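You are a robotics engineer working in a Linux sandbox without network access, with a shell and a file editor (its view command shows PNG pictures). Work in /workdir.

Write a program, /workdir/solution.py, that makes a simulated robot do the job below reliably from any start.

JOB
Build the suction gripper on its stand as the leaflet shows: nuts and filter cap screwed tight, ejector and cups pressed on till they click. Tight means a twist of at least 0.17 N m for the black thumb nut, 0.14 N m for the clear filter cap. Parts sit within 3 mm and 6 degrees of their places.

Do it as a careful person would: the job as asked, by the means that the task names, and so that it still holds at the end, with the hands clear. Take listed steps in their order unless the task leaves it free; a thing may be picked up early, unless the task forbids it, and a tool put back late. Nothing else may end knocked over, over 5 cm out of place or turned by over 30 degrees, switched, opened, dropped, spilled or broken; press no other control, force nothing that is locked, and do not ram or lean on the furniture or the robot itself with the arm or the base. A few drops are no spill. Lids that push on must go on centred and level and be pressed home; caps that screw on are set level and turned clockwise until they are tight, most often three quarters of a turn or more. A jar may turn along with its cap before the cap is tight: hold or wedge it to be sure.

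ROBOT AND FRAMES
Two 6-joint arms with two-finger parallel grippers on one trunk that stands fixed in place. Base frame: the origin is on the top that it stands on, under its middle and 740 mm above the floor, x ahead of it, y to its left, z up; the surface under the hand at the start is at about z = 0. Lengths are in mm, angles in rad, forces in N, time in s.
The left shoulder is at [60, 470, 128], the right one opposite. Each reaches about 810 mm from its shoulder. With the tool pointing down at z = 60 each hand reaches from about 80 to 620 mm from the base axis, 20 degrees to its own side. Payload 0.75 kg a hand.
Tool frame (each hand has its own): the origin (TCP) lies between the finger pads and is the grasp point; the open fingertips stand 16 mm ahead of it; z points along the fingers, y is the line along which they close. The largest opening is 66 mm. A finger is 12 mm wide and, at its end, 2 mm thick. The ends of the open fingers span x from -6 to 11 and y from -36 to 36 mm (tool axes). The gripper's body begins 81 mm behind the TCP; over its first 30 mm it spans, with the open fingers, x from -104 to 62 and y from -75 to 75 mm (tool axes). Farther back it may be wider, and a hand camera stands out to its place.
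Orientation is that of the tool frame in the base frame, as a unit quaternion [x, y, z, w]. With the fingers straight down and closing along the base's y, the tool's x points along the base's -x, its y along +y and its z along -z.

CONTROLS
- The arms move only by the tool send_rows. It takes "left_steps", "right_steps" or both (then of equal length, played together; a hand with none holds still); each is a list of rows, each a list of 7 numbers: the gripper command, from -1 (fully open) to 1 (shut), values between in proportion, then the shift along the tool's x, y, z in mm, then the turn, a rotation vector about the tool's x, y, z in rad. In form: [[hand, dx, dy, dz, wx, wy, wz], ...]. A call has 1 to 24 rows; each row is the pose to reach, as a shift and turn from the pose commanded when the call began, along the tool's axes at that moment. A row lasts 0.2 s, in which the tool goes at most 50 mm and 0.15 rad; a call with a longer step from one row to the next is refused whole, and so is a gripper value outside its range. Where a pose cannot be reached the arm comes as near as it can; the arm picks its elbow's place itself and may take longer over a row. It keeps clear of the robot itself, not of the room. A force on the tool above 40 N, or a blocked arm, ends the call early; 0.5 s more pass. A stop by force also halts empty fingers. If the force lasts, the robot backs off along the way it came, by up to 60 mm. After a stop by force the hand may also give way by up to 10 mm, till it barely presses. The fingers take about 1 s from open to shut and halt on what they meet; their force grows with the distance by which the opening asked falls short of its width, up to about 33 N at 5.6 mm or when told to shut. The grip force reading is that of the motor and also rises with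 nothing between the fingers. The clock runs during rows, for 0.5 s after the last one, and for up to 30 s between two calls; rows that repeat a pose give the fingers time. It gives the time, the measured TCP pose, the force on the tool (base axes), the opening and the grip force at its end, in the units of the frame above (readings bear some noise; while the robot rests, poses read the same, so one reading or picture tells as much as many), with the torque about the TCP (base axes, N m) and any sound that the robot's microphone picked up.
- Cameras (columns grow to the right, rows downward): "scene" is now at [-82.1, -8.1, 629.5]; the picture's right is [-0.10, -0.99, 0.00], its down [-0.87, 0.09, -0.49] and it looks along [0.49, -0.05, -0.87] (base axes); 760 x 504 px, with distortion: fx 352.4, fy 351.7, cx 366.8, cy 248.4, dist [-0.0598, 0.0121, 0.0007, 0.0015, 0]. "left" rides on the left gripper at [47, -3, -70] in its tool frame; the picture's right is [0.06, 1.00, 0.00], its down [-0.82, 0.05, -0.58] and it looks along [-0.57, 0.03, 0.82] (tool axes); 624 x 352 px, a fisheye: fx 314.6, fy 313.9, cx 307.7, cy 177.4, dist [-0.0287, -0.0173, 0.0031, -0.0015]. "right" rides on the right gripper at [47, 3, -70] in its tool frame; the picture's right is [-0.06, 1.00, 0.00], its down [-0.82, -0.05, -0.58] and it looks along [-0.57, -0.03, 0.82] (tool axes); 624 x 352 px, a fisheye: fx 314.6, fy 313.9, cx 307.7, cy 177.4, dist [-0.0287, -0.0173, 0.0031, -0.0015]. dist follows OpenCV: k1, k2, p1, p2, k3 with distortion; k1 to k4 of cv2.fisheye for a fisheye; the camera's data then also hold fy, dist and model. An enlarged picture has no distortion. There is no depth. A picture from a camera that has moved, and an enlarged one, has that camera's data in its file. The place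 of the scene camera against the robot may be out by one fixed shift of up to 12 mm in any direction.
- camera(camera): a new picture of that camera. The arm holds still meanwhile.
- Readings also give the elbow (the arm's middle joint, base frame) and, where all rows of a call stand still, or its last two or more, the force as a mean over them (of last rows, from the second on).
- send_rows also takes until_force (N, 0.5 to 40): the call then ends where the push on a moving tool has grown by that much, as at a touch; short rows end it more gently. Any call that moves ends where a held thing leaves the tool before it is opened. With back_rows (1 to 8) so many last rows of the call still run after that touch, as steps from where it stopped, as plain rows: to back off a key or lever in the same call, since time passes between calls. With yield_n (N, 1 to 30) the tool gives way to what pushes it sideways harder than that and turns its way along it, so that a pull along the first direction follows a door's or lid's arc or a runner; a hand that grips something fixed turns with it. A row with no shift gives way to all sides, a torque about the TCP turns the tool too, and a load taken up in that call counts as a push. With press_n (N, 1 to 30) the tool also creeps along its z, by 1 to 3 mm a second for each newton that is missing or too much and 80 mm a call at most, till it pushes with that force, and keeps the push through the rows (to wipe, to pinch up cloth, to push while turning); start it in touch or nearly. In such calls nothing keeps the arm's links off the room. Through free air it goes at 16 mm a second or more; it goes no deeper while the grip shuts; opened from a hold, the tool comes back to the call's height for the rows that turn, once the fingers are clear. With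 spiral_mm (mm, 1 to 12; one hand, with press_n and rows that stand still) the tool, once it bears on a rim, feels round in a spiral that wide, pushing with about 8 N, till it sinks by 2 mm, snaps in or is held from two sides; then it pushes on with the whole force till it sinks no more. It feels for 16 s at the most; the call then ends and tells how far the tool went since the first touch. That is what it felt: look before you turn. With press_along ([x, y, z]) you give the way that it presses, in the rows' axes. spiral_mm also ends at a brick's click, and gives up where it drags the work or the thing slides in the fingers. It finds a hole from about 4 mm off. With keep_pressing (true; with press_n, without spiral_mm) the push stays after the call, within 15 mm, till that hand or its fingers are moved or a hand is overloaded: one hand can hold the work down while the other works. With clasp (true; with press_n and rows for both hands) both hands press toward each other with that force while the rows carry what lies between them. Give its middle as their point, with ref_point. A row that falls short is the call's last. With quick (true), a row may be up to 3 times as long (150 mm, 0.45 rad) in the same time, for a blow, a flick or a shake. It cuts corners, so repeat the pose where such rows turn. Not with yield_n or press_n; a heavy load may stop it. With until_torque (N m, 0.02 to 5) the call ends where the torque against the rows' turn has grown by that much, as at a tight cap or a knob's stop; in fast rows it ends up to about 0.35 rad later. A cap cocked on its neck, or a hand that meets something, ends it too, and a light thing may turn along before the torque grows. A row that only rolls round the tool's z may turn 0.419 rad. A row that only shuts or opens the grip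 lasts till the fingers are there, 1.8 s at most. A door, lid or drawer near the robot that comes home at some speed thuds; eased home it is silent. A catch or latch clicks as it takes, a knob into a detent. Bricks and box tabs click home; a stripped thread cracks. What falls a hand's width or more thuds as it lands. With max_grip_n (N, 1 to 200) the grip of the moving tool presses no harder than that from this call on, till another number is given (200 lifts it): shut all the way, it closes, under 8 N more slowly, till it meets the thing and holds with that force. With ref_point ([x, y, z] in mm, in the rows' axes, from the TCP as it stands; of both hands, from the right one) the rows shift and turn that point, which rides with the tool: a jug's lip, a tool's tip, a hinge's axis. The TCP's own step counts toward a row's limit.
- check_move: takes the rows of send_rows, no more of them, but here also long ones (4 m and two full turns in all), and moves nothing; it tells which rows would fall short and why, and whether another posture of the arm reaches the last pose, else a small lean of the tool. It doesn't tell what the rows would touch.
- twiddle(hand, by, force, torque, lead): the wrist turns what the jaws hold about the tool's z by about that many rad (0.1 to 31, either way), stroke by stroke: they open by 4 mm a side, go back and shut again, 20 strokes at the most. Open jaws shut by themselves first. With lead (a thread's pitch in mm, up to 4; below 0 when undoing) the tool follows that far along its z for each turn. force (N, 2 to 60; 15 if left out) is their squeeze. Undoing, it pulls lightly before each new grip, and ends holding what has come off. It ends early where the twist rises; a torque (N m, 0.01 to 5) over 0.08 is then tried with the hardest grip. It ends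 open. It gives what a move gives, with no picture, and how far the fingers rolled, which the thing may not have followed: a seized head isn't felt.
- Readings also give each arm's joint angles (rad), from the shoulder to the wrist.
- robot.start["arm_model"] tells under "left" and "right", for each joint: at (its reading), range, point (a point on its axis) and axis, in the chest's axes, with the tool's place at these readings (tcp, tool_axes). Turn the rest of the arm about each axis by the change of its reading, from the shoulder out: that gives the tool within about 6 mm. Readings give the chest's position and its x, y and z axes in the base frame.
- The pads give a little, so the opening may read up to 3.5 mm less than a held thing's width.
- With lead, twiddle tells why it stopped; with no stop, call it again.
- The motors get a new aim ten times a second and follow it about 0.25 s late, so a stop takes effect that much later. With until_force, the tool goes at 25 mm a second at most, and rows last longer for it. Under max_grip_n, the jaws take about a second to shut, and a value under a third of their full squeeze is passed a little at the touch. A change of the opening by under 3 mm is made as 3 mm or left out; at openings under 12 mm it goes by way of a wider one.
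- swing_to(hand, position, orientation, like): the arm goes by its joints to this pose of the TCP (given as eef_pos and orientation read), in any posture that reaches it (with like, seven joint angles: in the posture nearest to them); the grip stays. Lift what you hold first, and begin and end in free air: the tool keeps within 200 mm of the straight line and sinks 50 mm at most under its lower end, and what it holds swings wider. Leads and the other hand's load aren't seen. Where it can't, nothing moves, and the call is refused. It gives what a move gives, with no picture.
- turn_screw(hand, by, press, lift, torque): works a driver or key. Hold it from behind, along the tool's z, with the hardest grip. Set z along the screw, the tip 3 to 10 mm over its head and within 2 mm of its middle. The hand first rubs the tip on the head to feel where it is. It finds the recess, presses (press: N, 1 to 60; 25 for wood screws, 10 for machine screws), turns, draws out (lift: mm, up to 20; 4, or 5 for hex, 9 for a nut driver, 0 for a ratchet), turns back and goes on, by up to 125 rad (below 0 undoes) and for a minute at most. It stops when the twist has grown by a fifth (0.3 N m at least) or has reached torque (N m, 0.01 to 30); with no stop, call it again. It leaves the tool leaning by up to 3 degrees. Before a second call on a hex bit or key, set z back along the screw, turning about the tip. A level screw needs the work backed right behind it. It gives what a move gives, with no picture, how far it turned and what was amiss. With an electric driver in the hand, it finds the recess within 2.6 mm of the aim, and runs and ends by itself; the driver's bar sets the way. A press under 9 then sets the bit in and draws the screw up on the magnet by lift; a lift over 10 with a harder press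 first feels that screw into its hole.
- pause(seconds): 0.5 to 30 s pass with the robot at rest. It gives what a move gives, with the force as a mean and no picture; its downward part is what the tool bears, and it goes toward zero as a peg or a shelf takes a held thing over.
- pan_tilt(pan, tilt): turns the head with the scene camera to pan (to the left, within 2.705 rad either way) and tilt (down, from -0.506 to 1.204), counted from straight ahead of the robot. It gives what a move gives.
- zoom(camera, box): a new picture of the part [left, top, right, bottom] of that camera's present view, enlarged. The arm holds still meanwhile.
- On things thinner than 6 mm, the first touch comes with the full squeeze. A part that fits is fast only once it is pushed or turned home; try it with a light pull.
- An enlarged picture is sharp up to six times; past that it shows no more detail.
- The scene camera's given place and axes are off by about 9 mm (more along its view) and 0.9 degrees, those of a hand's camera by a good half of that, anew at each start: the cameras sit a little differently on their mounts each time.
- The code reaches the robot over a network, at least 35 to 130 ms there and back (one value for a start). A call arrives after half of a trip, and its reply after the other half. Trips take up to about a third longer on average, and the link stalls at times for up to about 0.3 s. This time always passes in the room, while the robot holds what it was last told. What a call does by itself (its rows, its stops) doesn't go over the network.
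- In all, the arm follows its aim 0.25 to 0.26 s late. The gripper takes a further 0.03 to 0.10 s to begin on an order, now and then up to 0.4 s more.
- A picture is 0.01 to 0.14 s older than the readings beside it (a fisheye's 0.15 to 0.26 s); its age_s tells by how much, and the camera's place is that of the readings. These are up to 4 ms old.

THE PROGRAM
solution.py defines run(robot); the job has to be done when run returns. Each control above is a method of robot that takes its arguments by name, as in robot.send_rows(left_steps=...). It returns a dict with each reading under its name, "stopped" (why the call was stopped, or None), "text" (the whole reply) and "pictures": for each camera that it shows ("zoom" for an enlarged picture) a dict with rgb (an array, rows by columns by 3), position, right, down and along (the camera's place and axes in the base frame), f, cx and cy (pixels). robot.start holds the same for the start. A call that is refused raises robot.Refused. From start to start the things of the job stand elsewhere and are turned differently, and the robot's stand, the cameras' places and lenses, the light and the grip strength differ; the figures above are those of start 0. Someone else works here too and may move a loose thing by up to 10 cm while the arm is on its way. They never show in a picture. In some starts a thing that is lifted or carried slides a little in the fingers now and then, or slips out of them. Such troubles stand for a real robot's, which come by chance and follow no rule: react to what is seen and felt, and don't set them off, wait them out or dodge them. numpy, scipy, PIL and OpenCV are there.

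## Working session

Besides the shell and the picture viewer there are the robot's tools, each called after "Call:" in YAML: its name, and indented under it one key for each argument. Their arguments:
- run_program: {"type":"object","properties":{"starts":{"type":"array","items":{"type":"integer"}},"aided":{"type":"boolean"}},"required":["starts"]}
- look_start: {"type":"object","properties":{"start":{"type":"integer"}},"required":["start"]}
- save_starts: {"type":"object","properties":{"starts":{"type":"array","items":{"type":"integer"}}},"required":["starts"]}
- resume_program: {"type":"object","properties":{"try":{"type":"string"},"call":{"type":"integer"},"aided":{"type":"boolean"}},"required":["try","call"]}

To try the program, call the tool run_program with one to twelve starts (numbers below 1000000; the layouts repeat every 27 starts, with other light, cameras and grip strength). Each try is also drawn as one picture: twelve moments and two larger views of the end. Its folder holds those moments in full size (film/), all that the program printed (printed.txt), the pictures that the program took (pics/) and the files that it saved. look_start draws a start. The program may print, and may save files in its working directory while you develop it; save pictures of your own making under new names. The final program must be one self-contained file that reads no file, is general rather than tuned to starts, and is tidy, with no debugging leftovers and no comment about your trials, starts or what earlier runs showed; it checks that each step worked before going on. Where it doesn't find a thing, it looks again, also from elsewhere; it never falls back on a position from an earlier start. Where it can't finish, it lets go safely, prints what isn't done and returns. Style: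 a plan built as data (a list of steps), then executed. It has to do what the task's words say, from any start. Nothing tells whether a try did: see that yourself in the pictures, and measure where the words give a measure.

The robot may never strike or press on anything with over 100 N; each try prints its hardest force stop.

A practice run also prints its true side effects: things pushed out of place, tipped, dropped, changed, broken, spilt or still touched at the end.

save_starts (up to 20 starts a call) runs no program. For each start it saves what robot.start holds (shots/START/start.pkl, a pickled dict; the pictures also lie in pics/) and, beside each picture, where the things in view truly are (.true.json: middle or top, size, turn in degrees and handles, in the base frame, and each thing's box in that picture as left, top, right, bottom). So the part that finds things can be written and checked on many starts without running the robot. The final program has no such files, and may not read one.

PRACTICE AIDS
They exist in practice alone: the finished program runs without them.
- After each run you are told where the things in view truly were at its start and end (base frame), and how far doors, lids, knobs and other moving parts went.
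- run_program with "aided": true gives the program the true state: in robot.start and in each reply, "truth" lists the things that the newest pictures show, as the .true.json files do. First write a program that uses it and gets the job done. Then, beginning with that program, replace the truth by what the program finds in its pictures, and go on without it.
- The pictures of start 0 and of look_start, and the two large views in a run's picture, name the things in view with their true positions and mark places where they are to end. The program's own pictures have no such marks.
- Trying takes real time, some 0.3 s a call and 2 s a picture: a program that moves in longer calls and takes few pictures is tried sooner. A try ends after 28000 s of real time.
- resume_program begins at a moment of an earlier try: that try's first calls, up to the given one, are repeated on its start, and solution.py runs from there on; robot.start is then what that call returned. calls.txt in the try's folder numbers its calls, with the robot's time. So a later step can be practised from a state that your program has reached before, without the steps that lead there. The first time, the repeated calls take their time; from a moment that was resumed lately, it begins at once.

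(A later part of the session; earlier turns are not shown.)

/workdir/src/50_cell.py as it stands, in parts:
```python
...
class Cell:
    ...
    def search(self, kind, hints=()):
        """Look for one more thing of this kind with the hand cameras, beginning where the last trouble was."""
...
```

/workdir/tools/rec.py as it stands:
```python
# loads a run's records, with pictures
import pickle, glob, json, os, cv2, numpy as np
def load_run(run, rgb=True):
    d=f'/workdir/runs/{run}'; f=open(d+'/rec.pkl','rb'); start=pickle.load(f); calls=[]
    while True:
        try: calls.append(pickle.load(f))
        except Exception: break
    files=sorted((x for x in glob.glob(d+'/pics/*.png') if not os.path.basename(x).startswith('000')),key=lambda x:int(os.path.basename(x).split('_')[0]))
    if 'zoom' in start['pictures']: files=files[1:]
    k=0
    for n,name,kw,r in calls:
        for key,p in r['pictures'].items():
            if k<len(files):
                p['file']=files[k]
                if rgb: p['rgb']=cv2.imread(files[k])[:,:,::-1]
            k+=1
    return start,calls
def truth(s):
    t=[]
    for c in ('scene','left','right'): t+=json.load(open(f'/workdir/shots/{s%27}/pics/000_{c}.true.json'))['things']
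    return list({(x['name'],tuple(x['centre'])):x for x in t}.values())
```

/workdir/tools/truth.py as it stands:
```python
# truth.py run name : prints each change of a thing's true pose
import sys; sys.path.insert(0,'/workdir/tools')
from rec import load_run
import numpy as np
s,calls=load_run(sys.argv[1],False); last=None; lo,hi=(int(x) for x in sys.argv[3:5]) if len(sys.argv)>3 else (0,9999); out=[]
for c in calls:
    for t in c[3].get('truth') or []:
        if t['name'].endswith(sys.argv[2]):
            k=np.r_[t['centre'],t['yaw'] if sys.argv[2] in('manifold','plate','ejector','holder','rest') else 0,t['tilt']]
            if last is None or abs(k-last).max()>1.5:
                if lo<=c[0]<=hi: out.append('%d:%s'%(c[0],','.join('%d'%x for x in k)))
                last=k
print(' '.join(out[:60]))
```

```bash
cd /workdir; cat src/60_plan.py src/dev.py; cat /tmp/t5.py; ls exp tools
```

```text
# ---------------------------------------------------------------- the steps

# A seat: the part, its place in the manifold's frame, its height over that place at the first touch, the greatest
# height at which it has entered, the hardest push that it may need, whether it clicks, and the twist that it needs.
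Seat = collections.namedtuple("Seat", "part place depth entered push clicks twist", defaults=[0, False, 0.0])
SEATS = {
    "manifold": [Seat("manifold", (0, 0, 0), 15, 6.0)],
    "plunger": [Seat("plunger", (x, y, 8), 12, 7.5) for x, y in PLUNGER_PLACES],
    "keeper": [Seat("keeper", (-43, 0, 23), 40, 4.0)],
    "nut": [Seat("nut", (x, y, 31), 15, 10.5, twist=0.17) for x, y in STUD_PLACES],
    "filter": [Seat("filter", (*BOSS_PLACE, 28), 12, 6.0, 32)],
    "cap": [Seat("cap", (*BOSS_PLACE, 20), 30, 9.0, twist=0.14)],
    "ejector": [Seat("ejector", (59, 0, 12), 8, 10.0, 36, True)],
    "cup": [Seat("cup", (x, y, 54), 9, 10.0, 36, True) for x, y in sorted(PLUNGER_PLACES)]}
FOOTPRINT = (135, 60)
ASIDES = ((0, 0), (0, 0), (1.3, 0), (-1.3, 0), (0, 1.3), (0, -1.3))
TOLERANCE, PRESSING_LEAN, TWIST_RESERVE = 3.0, 4 * DEGREE, 0.11
ATTEMPTS, STROKES = 8, 16


class Builder(Cell):
    """The steps of the leaflet."""

    def __init__(self, robot):
        super().__init__(robot)
        self.seated, self.done = {}, set()

    def base(self):
        """The thing that the next part goes on."""
        return self.seated.get(SEATS["manifold"][0]) or self.bench.named("stand")[0]

    def pose_of(self, seat):
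        base = self.base()
        return base.pose @ shift(*seat.place) @ shift(z=STAND_TOP * (base.kind.name == "stand"))

    def miss(self, seat, part):
        """Shift and turn from the seat to the part."""
        return gap(part.pose, part.kind.like(self.pose_of(seat), part.pose))

    def in_the_way(self, things):
        back = inverse(self.base().pose)
        return [thing for thing in things if (np.abs(apply(back, thing.skin)[:, :2]) < FOOTPRINT).all(1).any()]

    def guesses(self, seat):
        """How a part may sit in its seat, if it has slipped out of the fingers there."""
        if seat is None or seat in self.seated:
            return []
        return [Thing(KINDS[seat.part], raised(self.pose_of(seat), seat.depth * share)) for share in (0, 0.4, 0.8)]

    def prepare(self):
        """Map the bench and learn the arms' errors."""
        self.survey()
        for arm in reversed(self.arms):
            self.calibrate(arm)
        if not self.bench.named("stand"):
            self.search(KINDS["stand"])
        self.base().fitted = True

    def clear_stand(self):
        """Set aside the small parts that lie where the assembly will cover them."""
        for _ in range(2 * ATTEMPTS):
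            moves = []
            for thing in self.in_the_way(thing for thing in self.bench.things if thing.kind.small):
                seat = SEATS[thing.kind.name][0]
                moves.append(first_move(self.bench, self.arms, thing, self.pose_of(seat), seat.depth, self.failures,
                                        direct=False, relays=True))
            move = min(moves, key=lambda move: move.cost, default=None)
            if move is None or np.isinf(move.cost):
                return
            if self.pick(move):
                move.arm.rise(HOVER)
                self.set_down(move.arm, move.destination)

    def put(self, seat):
        """Bring a part to its seat, by way of the bench if it has to be turned or passed to the other hand."""
        if self.bench.lacks(KINDS[seat.part]):
            self.search(KINDS[seat.part], self.guesses(seat))
        for _ in range(ATTEMPTS):
            if seat in self.seated:
                return
            things = self.in_the_way(self.bench.loose(seat.part)) or self.bench.loose(seat.part)
            move = best_move(self.bench, self.arms, things, self.pose_of(seat), seat.depth, self.failures)
            if not self.pick(move):
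                continue
            if self.has_entered(seat, move.thing) and self.finish(move.arm, seat):
                return
            move.arm.rise(HOVER)
            if move.final:
                return self.insert(move.arm, seat, move.destination)
            self.set_down(move.arm, move.destination)
        raise Trouble(f"the {seat.part} didn't get to its seat")

    def insert(self, arm, seat, planned):
        """Line the held part up and fit it; if it catches, lift it and try again a little aside."""
        self.travel(arm, raised(planned @ inverse(arm.hold), seat.depth + 30))
        for attempt, aside in enumerate(ASIDES):
            heights = (seat.depth + 10, seat.depth + 5)[attempt > 0:]
            self.line_up(arm, self.pose_of(seat) @ shift(*aside), [self.base()], heights)
            if self.finish(arm, seat):
                return
            arm.rise(seat.depth + 12 - self.miss(seat, arm.part)[2], 6)
            if attempt % 2:
                arm.sketch = None
        raise Trouble(f"the {seat.part} doesn't go into its seat")

    def finish(self, arm, seat):
        """Lower the held part into its seat, push it home and let go. Returns False, still holding it, if it catches."""
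        for _ in range(4):
            arm.lower(self.miss(seat, arm.part)[2])
            self.sight(arm)
            if arm.clicked or self.miss(seat, arm.part)[2] < seat.entered or not arm.feel_round():
                break
        if not (arm.clicked or self.has_entered(seat, arm.part)) or (seat.push and not self.push_home(arm, seat)):
            return False
        self.release(arm, seat)
        return True

    def sight(self, arm):
        """Look where the held part is."""
        view = arm.look(CLOSE)
        self.localise(arm, view, [self.base()])
        self.measure(arm, view)
        note('  seen', arm.part.kind.name, deg6(self.miss(_DEV['seat'], arm.part)), true(arm.part, self.base()))  #DEV

    def has_entered(self, seat, part):
        """Whether the part is so deep in its seat as to be guided by it; one that clicks has to stand square on it."""
        miss = self.miss(seat, part)
        room, lean = (TOLERANCE, PRESSING_LEAN) if seat.clicks else (8.0, 15 * DEGREE)
        return norm(miss[:2]) < room and -7 < miss[2] < seat.entered and norm(miss[3:5]) < lean

    def push_home(self, arm, seat):
        """Push the held part harder and harder, unless it slides off. Returns whether it has gone home."""
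        start = arm.pose()
        arm.set_opening(0, max_grip_n=FULL_GRIP)
        arm.call("pause", seconds=0.5)
        for force in range(8, seat.push + 1, 4):
            moved = gap(arm.pose(), start)
            if arm.clicked or norm(moved[:2]) > 5 or -moved[2] > seat.depth + 4:
                break
            arm.press(force)
        arm.press(0)
        if not arm.clicked:
            self.sight(arm)
        return arm.clicked or (not seat.clicks and self.has_entered(seat, arm.part))

    def release(self, arm, seat):
        """Let go of the part; unless it is pressed fast, see that it stays in its seat."""
        part, home = arm.part, arm.part.kind.like(self.pose_of(seat), arm.part.pose)
        height = np.clip(self.miss(seat, part)[2], 0, seat.entered) * (seat.twist > 0)
        if seat.push:
            part.fitted, self.seated[seat] = True, part
        self.let_go(arm, raised(home, height))
        if not seat.push:
            view, turn = arm.look(CLOSE), 40 / part.shape.radius
            self.localise(arm, view, [self.base()])
            seen = self.refind(view, part, [(1, 1, 2, turn, turn, turn), (2, 2, 4, 2 * turn, 2 * turn, turn)])
            miss, highest = self.miss(seat, part), seat.entered if seat.twist else TOLERANCE
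            note('  seated', seat.part, deg6(miss), true(part, self.base()))  #DEV
            if not seen or norm(miss[:2]) > TOLERANCE + 1 or miss[2] > highest + 1:
                raise Trouble(f"the {seat.part} didn't stay in its seat")
            part.pose, part.fitted, self.seated[seat] = raised(home, miss[2] * (seat.twist > 0)), True, part

    def tighten(self, seat):
        """Screw a part down, stroke by stroke, till the wrist bears a good deal more than the twist that it needs."""
        part, hold = self.seated[seat], HOLDS[seat.part][0]
        grasp = frame(FINGERS_DOWN, np.add(hold.point, UP * (hold.depth + 2)))
        arm, first, last = best_stroke(self.bench.relief([part]), self.arms, self.pose_of(seat) @ grasp, hold.width)
        wanted, arm.grip = seat.twist + TWIST_RESERVE, grip_for(hold.width + 9)
        self.travel(arm, raised(rolled(arm, part.pose @ grasp, first), 45))
        self.localise(arm, arm.look(WIDE), [self.base()])
        for _ in range(STROKES):
            self.close_round(arm, seat, rolled(arm, part.pose @ grasp, first), hold.width)
            twist = arm.screw(last, wanted)
            arm.set_opening(hold.width + 9)
            view = arm.look(CLOSE)
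            self.localise(arm, view, [self.base()])
            self.refind(view, part, [(1, 1, 3, 1, 1, 1)])
            height = float(np.clip(self.miss(seat, part)[2], 0, seat.entered))
            note('  height', self.miss(seat, part)[2], true(part, self.base()))  #DEV
            part.pose = raised(self.pose_of(seat), height)
            if twist > seat.twist and height > TOLERANCE + 1:
                arm.unscrew(first, last)
            elif twist >= wanted:
                return self.withdraw(arm)
            elif twist > seat.twist:
                wanted = max(wanted - 0.03, seat.twist + 0.04)
            arm.roll(first - arm.aim[5])
            self.localise(arm, arm.look(CLOSE), [self.base()])
        raise Trouble(f"the {seat.part} doesn't get tight")

    def close_round(self, arm, seat, tool, width):
        """Shut the fingers on the part in this seat, from this tool pose; if it is gone, it has to be put again."""
        note('  off', deg6(gap(arm.pose(), tool)))  #DEV
        if norm(gap(arm.pose(), tool) * [1, 1, 0.8, 40, 40, 0]) > 3.5:
            clear = self.seated[seat].skin[:, 2].max() - tool[2, 3] + FINGERTIPS + 4
            for height in (clear + 8, clear):
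                arm.settle(raised(tool, height))
                self.localise(arm, arm.look(CLOSE), [self.base()])
            arm.glide(tool, 4)
            if norm(gap(arm.pose(), tool)[:3]) > 7:
                raise Trouble(f"the fingers didn't get round the {seat.part}")
        arm.set_opening(0, max_grip_n=FULL_GRIP)
        if arm.opening < width - 8:
            self.seated.pop(seat).lost = True
            self.done = {step for step in self.done if step.seat != seat}
        if abs(arm.opening - width + 1) > 2.5:
            arm.set_opening(width + 9)
            raise Trouble(f"the fingers didn't close on the {seat.part} as they should")

    def clear_hands(self):
        for arm in self.arms:
            self.withdraw(arm)
            self.park(arm)


# ---------------------------------------------------------------- the plan

Step = collections.namedtuple("Step", "words action seat", defaults=[None])
PLAN = [
    Step("map the bench", Builder.prepare),
    Step("clear the stand", Builder.clear_stand),
    Step("set the manifold on the stand", Builder.put, SEATS["manifold"][0]),
    *[Step(f"put in plunger {k}", Builder.put, seat) for k, seat in enumerate(SEATS["plunger"], 1)],
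    Step("lay on the keeper plate", Builder.put, SEATS["keeper"][0]),
    *[Step(f"set on nut {k}", Builder.put, seat) for k, seat in enumerate(SEATS["nut"], 1)],
    *[Step(f"screw nut {k} tight", Builder.tighten, seat) for k, seat in enumerate(SEATS["nut"], 1)],
    Step("put on the filter", Builder.put, SEATS["filter"][0]),
    Step("set on the filter cap", Builder.put, SEATS["cap"][0]),
    Step("screw the filter cap tight", Builder.tighten, SEATS["cap"][0]),
    Step("press in the ejector", Builder.put, SEATS["ejector"][0]),
    *[Step(f"press on cup {k}", Builder.put, seat) for k, seat in enumerate(SEATS["cup"], 1)],
    Step("take the hands clear", Builder.clear_hands),
]


def run(robot):
    """Always take the first step that isn't done; after trouble, put things in order before going on."""
    builder, setbacks, troubled = Builder(robot), collections.Counter(), False
    resume(builder)  #DEV
    while left := [step for step in PLAN if step not in builder.done]:
        step = left[0]
        if setbacks[step] == ATTEMPTS:
            builder.stand_down()
            print("Not done:", "; ".join(step.words for step in left))
            return
        try:
            if troubled:
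                builder.recover(builder.guesses(step.seat))
            checkpoint(builder, PLAN.index(step)); _DEV['seat'] = step.seat; note('STEP', PLAN.index(step), step.words)  #DEV
            step.action(builder, *([step.seat] if step.seat else []))
            builder.done.add(step)
            troubled = False
        except (Trouble, robot.Refused, ValueError) as trouble:
            print(f"{step.words}: {trouble}")
            note('TROUBLE', trouble, '' if isinstance(trouble, Trouble) else _tb.format_exc())  #DEV
            setbacks[step] += 1
            troubled = True
    print("The suction gripper is built.")
# ---- development harness
import pickle as _pickle, time as _time, traceback as _tb, os as _os, json as _json
cv2.setNumThreads(1)
np.set_printoptions(linewidth=220, suppress=True, precision=1)
class Recorder:
    def __init__(s, robot):
        s._r = robot; s.start = robot.start; s.Refused = robot.Refused; s.n = 0; s.t = 0; s.truth = None
        s._f = open('rec.pkl', 'wb'); _pickle.dump(robot.start, s._f)
    def __getattr__(s, name):
        def call(**kw):
            s.n += 1
            r = getattr(s._r, name)(**kw); s.t = r.get('time', s.t); s.truth = r.get('truth', s.truth)
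            d = dict(r); d['pictures'] = {k: {a: b for a, b in v.items() if a != 'rgb'} for k, v in r['pictures'].items()}
            _pickle.dump((s.n, name, kw, d), s._f); s._f.flush()
            if r.get('stopped'): note('STOPPED', name, r['stopped'])
            extra = [l for l in r['text'].split('\n') if l and not l.startswith(('time', 'left_', 'right_', 'chest', 'head', 'left joints', 'right joints'))]
            if extra and name not in ('zoom', 'camera'): note('TEXT', name, ' / '.join(extra)[:600])
            return r
        return call
_DEV = {}
def note(*a):
    if 'log' not in _DEV: _DEV['log'] = open('log.txt', 'w')
    R = _DEV.get('robot')
    print('[%d %.0fs c%.0f]' % (R.n, R.t, _time.process_time()) if R else '', *[('%.2f' % x if isinstance(x, (float, np.floating)) else x) for x in a], file=_DEV['log'], flush=True)
def show(view, bodies, tag):
    im = np.clip(view.rgb[:, :, ::-1], 0, 255).astype(np.uint8).copy()
    for b in bodies:
        P, uv, n, pt = view.edges(b, bodies, 9.0)
        if not len(P): continue
        pl, st = view.steps_across(uv, n, 3); ok = ((np.abs(pl) < 1.2) & (st > 0)).any(1)
        for u, o in zip(uv, ok): cv2.circle(im, tuple((u * 16).astype(int)), 16, (0, 255, 0) if o else (255, 0, 255), -1, cv2.LINE_AA, 4)
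    _os.makedirs('dbg', exist_ok=True); n = _DEV['robot'].n
    cv2.putText(im, '%d %s' % (n, tag), (5, 22), 0, 0.7, (0, 255, 255), 2)
    cv2.imwrite('dbg/%04d_%s.jpg' % (n, tag.replace(' ', '_')), im)
    with open('views.pkl', 'ab') as f: _pickle.dump((n, tag, view.pose, [(r.pose) for r in view.riders], [(b.kind.name, b.pose) for b in bodies if isinstance(b, Thing)]), f)
def _plain(a): return {k: (v.__dict__ if isinstance(v, Sketch) else v) for k, v in a.__dict__.items() if k not in ('robot', 'part')}
def deg6(g): return np.asarray(g) * [1, 1, 1, 57.3, 57.3, 57.3]
def checkpoint(builder, number):
    B = builder.bench; R = _DEV['robot']
    st = dict(step=number, call=R.n, time=R.t, pictures={k: v for k, v in R.start['pictures'].items()} if number == 0 else None, head=builder.head, low=B.low, high=B.high,
              rests=[b.pose for b in B.fixtures[3:]], things=[(t.kind.name, t.pose, t.fitted, t.score) for t in B.things],
              seated=[(tuple(s)[:2], B.things.index(t)) for s, t in builder.seated.items() if t in B.things],
              arms=[_plain(a) for a in builder.arms])
    if _DEV.get('pictures') and st['pictures'] is None and not _DEV.get('saved'): st['pictures'] = _DEV['pictures']
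    _DEV['saved'] = True
    with open('states.pkl', 'ab') as f: _pickle.dump(st, f)
def resume(builder):
    _DEV['builder'] = builder
    if not _RESUME: return 0
    run, step = _RESUME; f = open('/workdir/runs/%s/states.pkl' % run, 'rb'); S = []
    while True:
        try: S.append(_pickle.load(f))
        except EOFError: break
    st = [s for s in S if s['step'] == step][0]; B = builder.bench
    _DEV['robot'].n = st['call']
    builder.head, B.low, B.high = st['head'], st['low'], st['high']
    B.fixtures += [Body(KEEPER_REST, p) for p in st['rests']]
    for n, p, fitted, sc in st['things']:
        t = Thing(KINDS[n], p); t.fitted, t.score = fitted, sc; B.things.append(t)
    seats = [s.seat for s in PLAN if s.seat]; builder.done = set(PLAN[:step])
    for (name, place), k in st['seated']:
        builder.seated[min((s for s in seats if s.part == name), key=lambda s: norm(np.subtract(s.place, place)))] = B.things[k]
    for a, d in zip(builder.arms, st['arms']):
        a.__dict__.update(d); a.sketch = None; was = a.joints; a.read(_DEV['now']); a.aim = a.joints
        note('resumed', a.name, deg6(gap(a.pose(), a.pose(was))))
    return step
_run = run
def run(robot):
    _DEV['robot'] = R = Recorder(robot)
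    if _RESUME:
        _DEV['now'] = robot.start
        _DEV['pictures'] = _pickle.load(open('/workdir/runs/%s/states.pkl' % _RESUME[0], 'rb'))['pictures']
        R.start = _pickle.load(open('/workdir/runs/%s/rec.pkl' % _RESUME[0], 'rb')); R.start['pictures'] = _DEV['pictures']
    try: _run(R)
    except Exception: note(_tb.format_exc()); print(_tb.format_exc()[-150:])
def _snapshot(builder, arm):
    B = builder.bench
    return dict(call=_DEV['robot'].n, arm=arm.name, head=builder.head, low=B.low, high=B.high, rests=[b.pose for b in B.fixtures[3:]],
                things=[(t.kind.name, t.pose, t.fitted, t.score) for t in B.things], held=B.things.index(arm.part) if arm.part in B.things else None,
                arms=[_plain(a) for a in builder.arms])
_look = Arm.look
def _look_and_dump(arm, trim):
    view = _look(arm, trim)
    if 'builder' in _DEV:
        with open('looks.pkl', 'ab') as f: _pickle.dump(_snapshot(_DEV['builder'], arm), f)
    return view
Arm.look = _look_and_dump
def true(thing, base=None):
    """the true middle less the believed one (against the base's, if given), and the true tilt"""
    T = _DEV['robot'].truth or []
    def near(t):
        c = [x for x in T if t.kind.name in x['name'].split() and 'holder' not in x['name'] and not (t.kind.name == 'filter' and 'cap' in x['name'])]
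        return min(c, key=lambda x: norm(x['centre'] - t.middle)) if c else None
    x = near(thing)
    if x is None: return ''
    d = x['centre'] - thing.middle
    if base is not None:
        b = near(base) or _DEV.get(base.kind.name)
        if b is None: return ''
        _DEV[base.kind.name] = b; d = d - (b['centre'] - base.middle) * [1, 1, 0]
    return 'TRUE%+.1f,%+.1f,%+.1f/t%d~%d' % (*d, x['tilt'], np.degrees(np.arccos(np.clip(thing.pose[2, 2], -1, 1))))
import sys,re; sys.path.insert(0,'/workdir/tools')
from scene import *
m=code()
np.set_printoptions(precision=1)
class Sq:
    def __init__(s,shape,d): s.shape,s.M=shape,np.eye(3)-0.2*np.outer(d,d); s.B=np.linalg.inv(s.M); s.middle,s.radius=shape.middle,shape.radius
    def edges(s,eye,step):
        p,t,o,c=s.shape.edges(s.B@(eye-s.middle)+s.middle,step); return (p-s.middle)@s.M.T+s.middle,t@s.M.T,o,c
    def hides(s,p,eye): return s.shape.hides((p-s.middle)@s.B.T+s.middle,s.B@(eye-s.middle)+s.middle)
rng=np.random.default_rng(1); res={}
turn=40/m.CUP.radius
S=[(1.2, 0.4, 1.2, turn / 3, turn, turn / 3), (3, 0.4, 3, turn / 3, 2 * turn, turn / 3),(4, 0.6, 4, turn / 2, 8 * turn, turn / 2)]
S2=[(3, 0.5, 3, turn / 2, 4 * turn, turn / 2)]
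strategies={'fair':(S,0.45),'good':(S,0.58),'all':(S,0.8),'wide':(S2,1)}
for run in ('035_start55','035_start63','035_start66','035_start56','031_start38','031_start30'):
    R=Run(m,run); L=open(f'/workdir/runs/{run}/log.txt').read().split('\n'); picks=[]; on=False
    for i,l in enumerate(L):
        if 'STEP' in l: on='cup' in l; ups=[]
        if on and 'line up' in l: ups.append(int(l[1:].split()[0]))
        if on and ' lower 4.5' in l and ups: picks.append((ups[0],ups[-1])); on=False
    for first,last in picks:
        ref=R.at(min(k for k in R.looks if k>last))[1].hold
        for tag,n in (('sq',first),('full',last)):
            b,arm,view=R.at(n); b.localise(arm,view); cup=arm.part; tool=arm.pose(); others=b.bench.bodies([cup])
            for kind,(dx,dz,a) in (('none',(0,0,0)),('big',rng.normal(size=3)*[3,3,8])):
                c=m.apply(ref,cup.shape.middle); hold=m.shift(*c)@m.frame(m.rot_y(a/57.3),(dx,0,dz))@m.shift(*-c)@ref
                for name,(sp,en) in strategies.items():
                    bodies=[m.Body(s,tool@hold) for s in (cup.shape,Sq(cup.shape,hold[1,:3]))]
                    sc=[m.pursue(view,x,sp,tool[:3,:3],others,en) for x in bodies]; x=bodies[int(np.argmax(sc))]
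                    h=m.inverse(tool)@x.pose; e=np.r_[h[:3,3]-ref[:3,3],57.3*np.cross(ref[:3,2],h[:3,2])[1]]
                    res.setdefault((tag,kind,name),[]).append(np.r_[e,max(sc)*100,np.argmax(sc)*100])
for k,v in sorted(res.items()):
    v=np.array(v); print(k,len(v),'mean',v.mean(0),'rms',np.sqrt((v[:,:4]**2).mean(0)),'max',np.abs(v[:,:4]).max(0))
exp:
base0.py
e1.py
e10.py
e2.py
e3.py
e4.py
e5.py
e6.py
e7.py
e8.py
e9.py
inj.py
self.py
t1.py
t2.py
t3.py
t4.py
t5.py

tools:
a1.py
a2.py
a3.py
c1.pkl
c1.py
c2.py
cups.py
ed.py
f1.py
f2.py
f3.py
g1.py
g2.py
j1.py
lf.py
lg.sh
lib.py
m1.py
m2.pkl
m2.py
m3.py
m4.py
m5.py
m6.py
m7.py
m8.py
m9.py
measure.py
mklooks.py
mont.py
p1.py
rec.py
replay.py
rr.py
scene.py
st.py
truth.py
v1.py
v2.py
v3.py
v4.py
v5.py
```

```bash
cd /workdir; cat tools/ed.py tools/scene.py tools/lg.sh tools/st.py exp/inj.py; ls runs | tail -30; nproc; df -h /workdir | tail -1; cp -r src /tmp/src_035
```

```text
def sub(f,a,b,n=1):
    import glob
    f=glob.glob('/workdir/src/%s*.py'%f)[0]
    s=open(f).read(); assert a in s,(f,a); open(f,'w').write(s.replace(a,b,n))
def between(f,a,b,new):
    import glob
    f=glob.glob('/workdir/src/%s*.py'%f)[0]
    s=open(f).read(); i=s.index(a); j=s.index(b,i) if b else len(s); open(f,'w').write(s[:i]+new+s[j:])
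# rebuilds (builder, arm, view) with the present code from a run's looks.pkl
import sys, os, pickle, glob, cv2, numpy as np, types
sys.path.insert(0,'/workdir/tools')
from rec import load_run
def code():
    m=types.ModuleType('sol'); sys.modules['sol']=m
    for f in sorted(glob.glob('/workdir/src/[0-9][0-9]_*.py'))+['/workdir/src/dev.py']:
        m._RESUME=None; exec(compile(open(f).read(),f,'exec'),m.__dict__)
    os.makedirs('/tmp/rp',exist_ok=True); os.chdir('/tmp/rp')
    m.show0=m.show; m.show=lambda *a:None; m.LOG=[]; m.note=lambda *a:m.LOG.append(' '.join(('%.2f'%x if isinstance(x,(float,np.floating)) else str(x)) for x in a))
    return m
def pickles(path):
    f=open(path,'rb'); L=[]
    while True:
        try: L.append(pickle.load(f))
        except Exception: return L
class Run:
    def __init__(s,m,run):
        s.m=m; s.start,calls=load_run(run,False); s.calls={c[0]:c for c in calls}
        s.looks={l['call']:l for l in pickles(f'/workdir/runs/{run}/looks.pkl')}
    def at(s,n):
        m=s.m; st=s.looks[n]; b=m.Builder.__new__(m.Builder); B=b.bench=m.Bench(); b.head=st['head']; b.failures=[]; b.seated={}
        B.low,B.high=st['low'],st['high']; B.fixtures+=[m.Body(m.KEEPER_REST,p) for p in st['rests']]
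        for name,p,fitted,sc in st['things']:
            t=m.Thing(m.KINDS[name],p); t.fitted,t.score=fitted,sc; B.things.append(t)
        b.arms=[]
        for d in st['arms']:
            a=m.Arm.__new__(m.Arm); a.__dict__.update(d); a.part=None; b.arms.append(a)
            if isinstance(d.get('sketch'),dict): a.sketch=m.Sketch.__new__(m.Sketch); a.sketch.__dict__.update(d['sketch'])
        arm=[a for a in b.arms if a.name==st['arm']][0]
        if st['held'] is not None: arm.part=B.things[st['held']]
        reply=s.calls[n][3]; p=dict(reply['pictures']['zoom']); p['rgb']=cv2.imread(p['file'])[:,:,::-1]
        view=m.View(p,arm.pose()@arm.mount,arm.balance); view.riders=[m.Body(m.hand_shape(round(arm.opening)),m.inverse(arm.mount))]
        m._DEV['robot']=types.SimpleNamespace(n=n,t=0,truth=reply.get('truth'))
        return b,arm,view
    def head(s,n):
        """the head view whose last tile is call n, with the state of the last look before it"""
        m=s.m; b,arm,_=s.at(max(k for k in s.looks if k<n)); pics=[]
        for k in range(n-8,n+1):
            p=dict(s.calls[k][3]['pictures']['zoom']); p['rgb']=cv2.imread(p['file'])[:,:,::-1]; pics.append(p)
        m._DEV['robot'].truth=s.calls[n][3].get('truth')
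        return b,m.View(m.stitched(pics),*b.head)
#!/bin/bash
# lg.sh run from to [pattern to drop]
awk -v a=$2 -v b=$3 '{n=substr($1,2)+0; if(n>=a&&n<=b)print}' /workdir/runs/$1/log.txt | grep -v -E "${4:-   settle}" | sed -E 's/ c[0-9]+\]/]/; s/\[ +/[/g; s/  +/ /g; s/-0\. /0 /g; s/ 0\. / 0 /g' | cut -c1-${W:-170}
import re,sys,glob,collections,numpy as np
# per insertion: the sequence of events
runs=[r for a in sys.argv[2:] for r in sorted(glob.glob('/workdir/runs/'+a))]; kind=sys.argv[1]
for r in runs:
    out=[];cur=None
    for l in open(r+'/log.txt'):
        l=re.sub(r'\[ +','[',l)
        if 'STEP' in l and 'screw' not in l and re.search(kind+r'( \d)?( plate| on the stand)?$',l.strip()): cur=[l.split()[0][1:]]; out.append(cur); continue
        if 'STEP' in l: cur=None
        if cur is None: continue
        g=re.search(r'seen \w+ \[([^\]]*)\] ?(TRUE\S*)?',l)
        if g:
            v=np.array(g[1].split(),float); t=re.findall(r'[-+]?[\d.]+',g[2]) if g[2] else None
            cur.append('h%.0f'%v[2]+('(%.0f)'%(v[2]+float(t[2])) if t and abs(float(t[2]))>1.5 else '')+('b%.0f'%np.hypot(*v[:2]) if np.hypot(*v[:2])>2.5 else '')+('t%.0f'%np.hypot(*v[3:5]) if np.hypot(*v[3:5])>3 else ''))
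        g=re.search(r'circle \w+ (\d) (\S+)',l)
        if g: cur.append('o'+g[1]+('!' if float(g[2])<-2 else ''))
        if 'SNAP' in l and 'press 0' not in l: cur.append('SNAP'+l.split('press')[1].split()[0])
        if 'press 0' in l and 'SNAP' not in l: cur.append('P')
        if 'TROUBLE' in l: cur.append('TROUBLE')
        if 'passed its limit' in l and 'STOPPED' in l: cur.append('FORCE')
        g=re.search(r'seated \w+ \[([^\]]*)\] ?(TRUE\S*)?',l)
        if g: cur.append('=%.0f'%float(g[1].split()[2])+(' '+g[2].split('/')[1].split('~')[0] if g[2] else ''))
    print(r[-11:],' | '.join(' '.join(c) for c in out)[:330])
_hit = set()
def _lose(self, arm, seat, tag):
    if (seat.part, tag) in _hit: return
    _hit.add((seat.part, tag)); part, arm.part = arm.part, None; part.lost = True
    arm.set_opening(arm.opening + 8); note('INJECT', tag)
    raise Trouble('injected')
_release, _push, _close = Builder.release, Builder.push_home, Builder.close_round
def _r(self, arm, seat):
    if not seat.push: _lose(self, arm, seat, 'release')
    _release(self, arm, seat)
def _p(self, arm, seat):
    _lose(self, arm, seat, 'push'); return _push(self, arm, seat)
_n = collections.Counter()
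def _c(self, arm, seat, tool, width):
    _n[seat.part] += 1
    if _n[seat.part] == 3:
        self.seated.pop(seat).lost = True; self.done = {step for step in self.done if step.seat != seat}; note('INJECT close'); raise Trouble('injected')
    _close(self, arm, seat, tool, width)
Builder.release, Builder.push_home, Builder.close_round = _r, _p, _c
030_start28
030_start32
031_start27
031_start29
031_start30
031_start31
031_start33
031_start34
031_start35
031_start36
031_start37
031_start38
031_start39
031_start40
032_start30
033_start57
033_start67
034_start67
035_start54
035_start55
035_start56
035_start58
035_start59
035_start60
035_start61
035_start62
035_start63
035_start64
035_start65
035_start66
2
/dev/vda        252G  8.4G   73G  11% /
```

```bash
cd /workdir; python3 - <<'E'
import re,glob,collections
# ratio of the least opening while holding to the opening at the take, by part
D=collections.defaultdict(list)
for r in sorted(glob.glob('runs/03[1-5]*')):
    part=None
    for l in open(r+'/log.txt'):
        g=re.search(r' plan \w+ (\w+) .* w (\S+)',l)
        if g: part=g[1]+g[2]; take=None
        g=re.search(r'  shut (\S+)',l)
        if g: take=float(g[1])
        g=re.search(r'press (\d+) \[.*\] \[.*\] (\S+) ?(SNAP)?',l)
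        if g and take and not g[3]: D[part].append((round(float(g[2])/take,2),r[5:],l.split()[0]))
        g=re.search(r'follow .* (\S+)$',l)
        if g and take: D[part].append((round(float(g[1])/take,2),r[5:],l.split()[0]))
for k,v in D.items(): print(k,len(v),sorted(v)[:6])
E
```

```text
Traceback (most recent call last):
  File "<stdin>", line 6, in <module>
FileNotFoundError: [Errno 2] No such file or directory: 'runs/032_start30/log.txt'
```

```bash
cd /workdir; python3 - <<'E'
import re,glob,collections
D=collections.defaultdict(list)
for r in sorted(glob.glob('runs/03[1-5]*/log.txt')):
    part=None
    for l in open(r):
        g=re.search(r' plan \w+ (\w+) .* w (\S+)',l)
        if g: part=g[1]+g[2]; take=None
        g=re.search(r'  shut (\S+)',l)
        if g: take=float(g[1])
        g=re.search(r'press (\d+) \[.*\] \[.*\] (\S+) ?(SNAP)?',l)
        if g and take and not g[3]: D[part].append((round(float(g[2])/take,2),r[5:16],l.split()[0]))
        g=re.search(r'follow .* (\S+)$',l)
        if g and take: D[part].append((round(float(g[1])/take,2),r[5:16],l.split()[0]))
for k,v in D.items(): print(k,len(v),sorted(v)[:6])
E
```

```text
manifold56 163 [(1.0, '031_start27', '[41'), (1.0, '031_start27', '[45'), (1.0, '031_start27', '[47'), (1.0, '031_start27', '[50'), (1.0, '031_start27', '[53'), (1.0, '031_start27', '[61')]
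plunger9.60 638 [(0.97, '031_start40', '[643'), (0.97, '031_start40', '[645'), (0.97, '031_start40', '[649'), (0.97, '031_start40', '[653'), (0.97, '031_start40', '[658'), (0.97, '031_start40', '[662')]
keeper52 118 [(0.99, '031_start34', '[194'), (0.99, '031_start34', '[196'), (0.99, '031_start34', '[199'), (0.99, '031_start34', '[202'), (0.99, '031_start34', '[219'), (0.99, '033_start57', '[328')]
nut23.40 273 [(0.97, '031_start38', '[316'), (0.97, '031_start38', '[320'), (0.97, '031_start38', '[324'), (0.97, '031_start38', '[329'), (0.97, '031_start38', '[333'), (0.97, '031_start38', '[337')]
filter14 570 [(0.98, '031_start33', '[517'), (0.98, '031_start33', '[526'), (0.98, '031_start33', '[529'), (0.98, '031_start33', '[530'), (0.98, '031_start33', '[531'), (0.98, '031_start33', '[532')]
cap31.60 160 [(0.9, '031_start35', '[756'), (0.93, '031_start35', '[816'), (0.93, '031_start35', '[818'), (0.93, '031_start35', '[821'), (0.93, '031_start35', '[833'), (0.93, '031_start35', '[835')]
ejector40 373 [(0.96, '033_start57', '[882'), (0.96, '033_start57', '[886'), (0.96, '033_start57', '[891'), (0.96, '033_start57', '[894'), (0.96, '033_start57', '[895'), (0.96, '033_start57', '[896')]
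cup21 1424 [(0.34, '035_start64', '[1000'), (0.34, '035_start64', '[1004'), (0.34, '035_start64', '[1006'), (0.34, '035_start64', '[1016'), (0.34, '035_start64', '[952'), (0.34, '035_start64', '[955')]
cup27 10 [(0.94, '031_start33', '[822'), (0.94, '035_start64', '[846'), (0.95, '031_start37', '[788'), (0.95, '031_start38', '[980'), (0.95, '035_start61', '[923'), (0.98, '034_start67', '[1254')]
cup14 14 [(0.88, '031_start35', '[42'), (0.96, '035_start55', '[731'), (0.97, '035_start62', '[44'), (0.98, '031_start31', '[41'), (1.0, '035_start58', '[41'), (1.12, '035_start55', '[761')]
ejector56 3 [(1.0, '031_start35', '[1070'), (1.0, '031_start38', '[764'), (1.0, '033_start57', '[796')]
plunger10 5 [(1.0, '031_start39', '[43'), (1.0, '033_start57', '[256'), (1.0, '033_start57', '[259'), (1.0, '033_start57', '[261'), (1.0, '035_start66', '[44')]
```

```bash
cd /workdir; python3 - <<'E'
import re,glob,collections
D=[]
for r in sorted(glob.glob('runs/03[1-5]*/log.txt')):
    part=None
    for l in open(r):
        g=re.search(r' plan \w+ (\w+) .* w (\S+)',l)
        if g: part=g[1]+g[2]; take=None
        g=re.search(r'  shut (\S+)',l)
        if g: take=float(g[1])
        g=re.search(r'press (\d+) \[.*\] \[.*\] (\S+) ?(SNAP)?',l)
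        if g and take and part.startswith('cup') and '64/' not in r: D.append((round(float(g[2])/take,2),float(g[2]),r[5:16],l.split()[0],g[3]))
print(sorted(D)[:25])
E
tools/lg.sh 035_start58 690 800 "settle|localise|lower" | tail -50
```

```text
[(0.64, 10.2, '035_start59', '[1335', None), (0.64, 10.2, '035_start59', '[1450', None), (0.65, 10.4, '035_start59', '[1336', None), (0.65, 10.4, '035_start59', '[1357', None), (0.65, 10.4, '035_start59', '[1358', None), (0.65, 10.4, '035_start59', '[1359', None), (0.65, 10.4, '035_start59', '[1360', None), (0.65, 10.4, '035_start59', '[1377', None), (0.65, 10.4, '035_start59', '[1378', None), (0.65, 10.4, '035_start59', '[1379', None), (0.65, 10.4, '035_start59', '[1380', None), (0.65, 10.4, '035_start59', '[1382', None), (0.65, 10.4, '035_start59', '[1399', None), (0.65, 10.4, '035_start59', '[1400', None), (0.65, 10.4, '035_start59', '[1401', None), (0.65, 10.4, '035_start59', '[1402', None), (0.65, 10.4, '035_start59', '[1403', None), (0.65, 10.4, '035_start59', '[1404', None), (0.65, 10.4, '035_start59', '[1405', None), (0.65, 10.4, '035_start59', '[1422', None), (0.65, 10.4, '035_start59', '[1423', None), (0.65, 10.4, '035_start59', '[1424', None), (0.65, 10.4, '035_start59', '[1425', None), (0.65, 10.4, '035_start59', '[1426', None), (0.65, 10.4, '035_start59', '[1427', None)]
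[714 1231s] line up [1.7 0.7 30.6 0.2 -3.4 0 ] TRUE+6.1,+1.4,+1.0/t9~3
[716 1234s] refind cup [0.46] [0.5 1.6 0.4 -1.3 1.4 0 ] TRUE+7.1,-0.2,+1.7/t12~1
[716 1234s] line up [0.2 1.1 17.9 -1. 1.5 0 ] TRUE+6.4,-0.3,+1.7/t12~1
[719 1239s] follow cup 1.01 [100.1] 20.00
[719 1239s] line up [1. 0 15. -0.2 0 0 ] TRUE+6.0,-0.0,+1.6/t11~0
[724 1244s] follow cup 0.63 [103.3] [0.1 0.7 0.4 2. 0.3 0 ] 19.80
[724 1244s] seen cup [-0.2 -0.2 5.7 1.5 0.7 0 ] TRUE+6.0,-0.4,+1.9/t11~1
[727 1249s] press 8 [1.8 -0.1 9. ] [-0.2 0.1 0 0 0.2 0 ] 19.50 
[728 1251s] press 12 [-1.4 0 12.6] [0 0 0 0.1 -0.1 0.2] 19.50 
[729 1253s] press 16 [0.9 -0.6 16.3] [0. 0.1 -0.1 0 0.2 0 ] 19.50 
[730 1255s] press 20 [1.4 0 14.4] [3.9 0.4 -6.7 0.7 0.1 0.6] 19.20 
[731 1256s] press 24 [1.2 -1.6 24.3] [0.4 0.1 -0.3 -0.1 -0.1 0.1] 19.20 
[732 1258s] press 28 [2.7 -2.2 27.6] [0.5 0.1 -0.2 -0.2 -0.1 0.1] 19.20 
[733 1260s] press 32 [-1.9 1.3 29.2] [2. 0.4 -1.4 0 0 0.5] 19.20 
[734 1262s] press 0 [2.4 -1.9 0.6] [0.1 0 -0.5 -0.1 0.2 0.1] 19.20 
[735 1262s] sketch lost 0.14 [15.6 21.9 46.9]
[735 1262s] refind cup [0.16, 0.32, 0.46] [-0.1 -0.3 5.7 -1.2 35.5 1.3] TRUE+4.7,+0.3,-0.6/t48~36
[735 1262s] seen cup [-2.2 0 4.8 0.4 36.6 0 ] TRUE+4.1,+0.2,-0.6/t48~36
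[737 1266s] follow cup 0.87 [96.4] [0.4 0 -0.3 -0.1 -1.8 0 ] 19.20
[737 1266s] line up [-3.3 1.6 14.9 1.4 35. 0 ] TRUE+4.4,-1.3,-0.9/t47~35
[741 1273s] follow cup 0.94 [96.4] 19.20
[741 1273s] line up [0.2 -1. 17.6 -0.6 -0.1 0 ] TRUE-82.2,+26.9,+2.9/t12~0
[748 1280s] follow cup 0.91 [93.7] 19.20
[748 1280s] seen cup [-2.2 2.7 -11.5 0.9 0.3 0 ] TRUE-82.9,+25.6,+3.1/t13~1
[750 1283s] refind cup [0.48] [-0.1 0 -0.1 0.6 -0.3 0 ] TRUE+6.0,+0.1,+2.9/t12~0
[750 1283s] line up [-1.2 1.5 24.7 0.7 -0.5 0 ] TRUE-81.7,+27.0,+2.9/t12~0
[754 1290s] follow cup 0.97 [95.5] 19.20
[754 1290s] line up [1. -0.7 16.2 -0.3 -0.1 0 ] TRUE-82.1,+26.0,+3.4/t12~0
[757 1296s] follow cup 0.97 [98.2] 19.20
[757 1296s] line up [0.4 -0.1 14.4 0 0.1 0 ] TRUE-82.5,+26.5,+3.2/t13~0
[764 1303s] follow cup 0.94 [92.9] 19.20
[764 1303s] seen cup [-1.2 -1.8 -9. 0.3 -0.1 0 ] TRUE-81.8,+26.0,+2.6/t12~0
[766 1306s] follow cup 0.97 [98.2] 19.20
[766 1306s] line up [-1.5 -3.1 21.8 0.3 0 0 ] TRUE-82.5,+26.9,+2.8/t12~0
[770 1313s] follow cup 0.96 [95.5] 19.20
[770 1313s] line up [1.5 -0.8 15.7 -0.2 -0.1 0 ] TRUE-82.6,+26.5,+2.8/t12~0
[773 1318s] follow cup 0.97 [98.2] 19.20
[773 1318s] line up [1. -0.4 13.3 0.1 0.2 0 ] TRUE-82.1,+26.2,+3.3/t13~0
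[780 1326s] follow cup 0.94 [92.9] 19.20
[780 1326s] seen cup [-2.1 2.5 -10.4 0.6 -0.3 0 ] TRUE-81.9,+25.7,+3.0/t12~0
[782 1328s] refind cup [0.48] [0 0 0. 0 -0.2 0 ] TRUE+5.9,-0.8,+2.9/t12~0
[782 1328s] line up [-4.5 3.2 23.7 0.7 -0.3 0 ] TRUE-81.7,+26.1,+2.9/t12~0
[786 1336s] follow cup 0.97 [98.1] 19.20
[786 1336s] line up [1.4 -1.3 15.2 -0.5 0 0 ] TRUE-81.8,+26.2,+3.4/t13~0
[790 1343s] follow cup 0.99 [98.1] 19.20
[790 1343s] line up [0.2 0.2 12.9 0 -0.1 0 ] TRUE-82.5,+26.9,+2.6/t13~0
[797 1350s] follow cup 0.95 [95.5] 19.20
[797 1350s] seen cup [1.5 -0.4 -8.6 0.2 -0.1 0 ] TRUE-82.5,+26.5,+3.2/t13~0
[799 1353s] follow cup 0.99 [100.8] 19.20
[799 1353s] line up [1.7 -0.3 22.8 0.3 -0.2 0 ] TRUE-82.4,+26.5,+2.7/t12~0
```

```bash
cd /workdir; python3 - <<'E'
import re,glob,collections
D=[];A=[]
for r in sorted(glob.glob('runs/03[1-5]*/log.txt')):
    part=None
    for l in open(r):
        g=re.search(r' plan \w+ (\w+) .* w (\S+)',l)
        if g: part=g[1]+g[2]; take=None
        g=re.search(r'  shut (\S+)',l)
        if g: take=float(g[1])
        g=re.search(r'press (\d+) \[.*\] \[.*\] (\S+) ?(SNAP)?',l)
        if g and take and part.startswith('cup') and '64/' not in r and '59/' not in r: D.append((round(float(g[2])/take,2),float(g[2]),r[5:16],l.split()[0],g[3]))
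        g=re.search(r'line up \[([^\]]*)\]',l)
        if g:
            v=[float(x) for x in g[1].split()]; a=(v[3]**2+v[4]**2+v[5]**2)**.5
            if a>9: A.append((round(a),part,r[5:16],l.split()[0]))
print(sorted(D)[:12]); print(sorted(A)[::-1][:40])
E
python3 tools/truth.py 035_start58 manifold 720 745; python3 tools/truth.py 035_start60 manifold | tail -8
```

```text
[(0.71, 11.5, '035_start62', '[844', None), (0.71, 11.5, '035_start62', '[845', None), (0.71, 11.5, '035_start62', '[846', None), (0.71, 11.5, '035_start62', '[847', None), (0.71, 11.5, '035_start62', '[848', None), (0.71, 11.5, '035_start62', '[849', None), (0.71, 11.5, '035_start62', '[850', None), (0.71, 11.5, '035_start62', '[851', None), (0.71, 11.5, '035_start62', '[852', None), (0.71, 11.5, '035_start62', '[874', None), (0.71, 11.5, '035_start62', '[875', None), (0.71, 11.5, '035_start62', '[876', None)]
[(62, 'cup21', '035_start59', '[1269'), (56, 'cup21', '035_start59', '[929'), (53, 'cup21', '035_start60', '[761'), (50, 'cup21', '035_start59', '[1581'), (48, 'plunger9.60', '031_start40', '[990'), (48, 'plunger9.60', '031_start40', '[811'), (37, 'cup21', '035_start63', '[747'), (35, 'cup21', '035_start58', '[737'), (30, 'cup21', '035_start61', '[702'), (29, 'cup21', '035_start64', '[902'), (25, 'cup21', '035_start64', '[1183'), (25, 'cap31.60', '031_start35', '[640'), (24, 'cup21', '035_start59', '[1343'), (23, 'cup21', '034_start67', '[1073'), (20, 'filter14', '031_start34', '[672'), (19, 'plunger9.60', '031_start40', '[200'), (19, 'cup21', '035_start62', '[835'), (15, 'cup21', '035_start54', '[812'), (14, 'filter14', '031_start34', '[565'), (14, 'cup21', '035_start54', '[755'), (13, 'cup21', '035_start59', '[701'), (13, 'cap31.60', '031_start35', '[643'), (12, 'cup21', '035_start59', '[725'),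 (12, 'cup21', '035_start54', '[782'), (12, 'cap31.60', '031_start35', '[722'), (11, 'cup21', '035_start58', '[1234'), (10, 'cup21', '035_start62', '[820'), (10, 'cup21', '035_start58', '[971'), (10, 'cup21', '034_start67', '[1097'), (9, 'filter14', '031_start34', '[542'), (9, 'cup21', '031_start37', '[653'), (9, 'cup21', '031_start37', '[651')]
736:195,30,61,-90,2 738:282,2,23,-85,0
1:130,223,23,70,0 55:128,224,23,70,0 57:128,224,79,70,0 58:252,52,129,-122,4 59:294,29,91,-90,1 61:295,28,76,-90,0 62:293,29,74,-90,1 65:294,26,72,-90,0 66:294,28,71,-90,0 68:293,28,66,-90,1 72:295,29,57,-90,1 74:295,28,55,-90,1 75:295,28,52,-90,1 735:295,27,58,-90,4 737:295,29,51,-90,0 760:295,28,53,-90,2 762:383,22,23,-91,0
```

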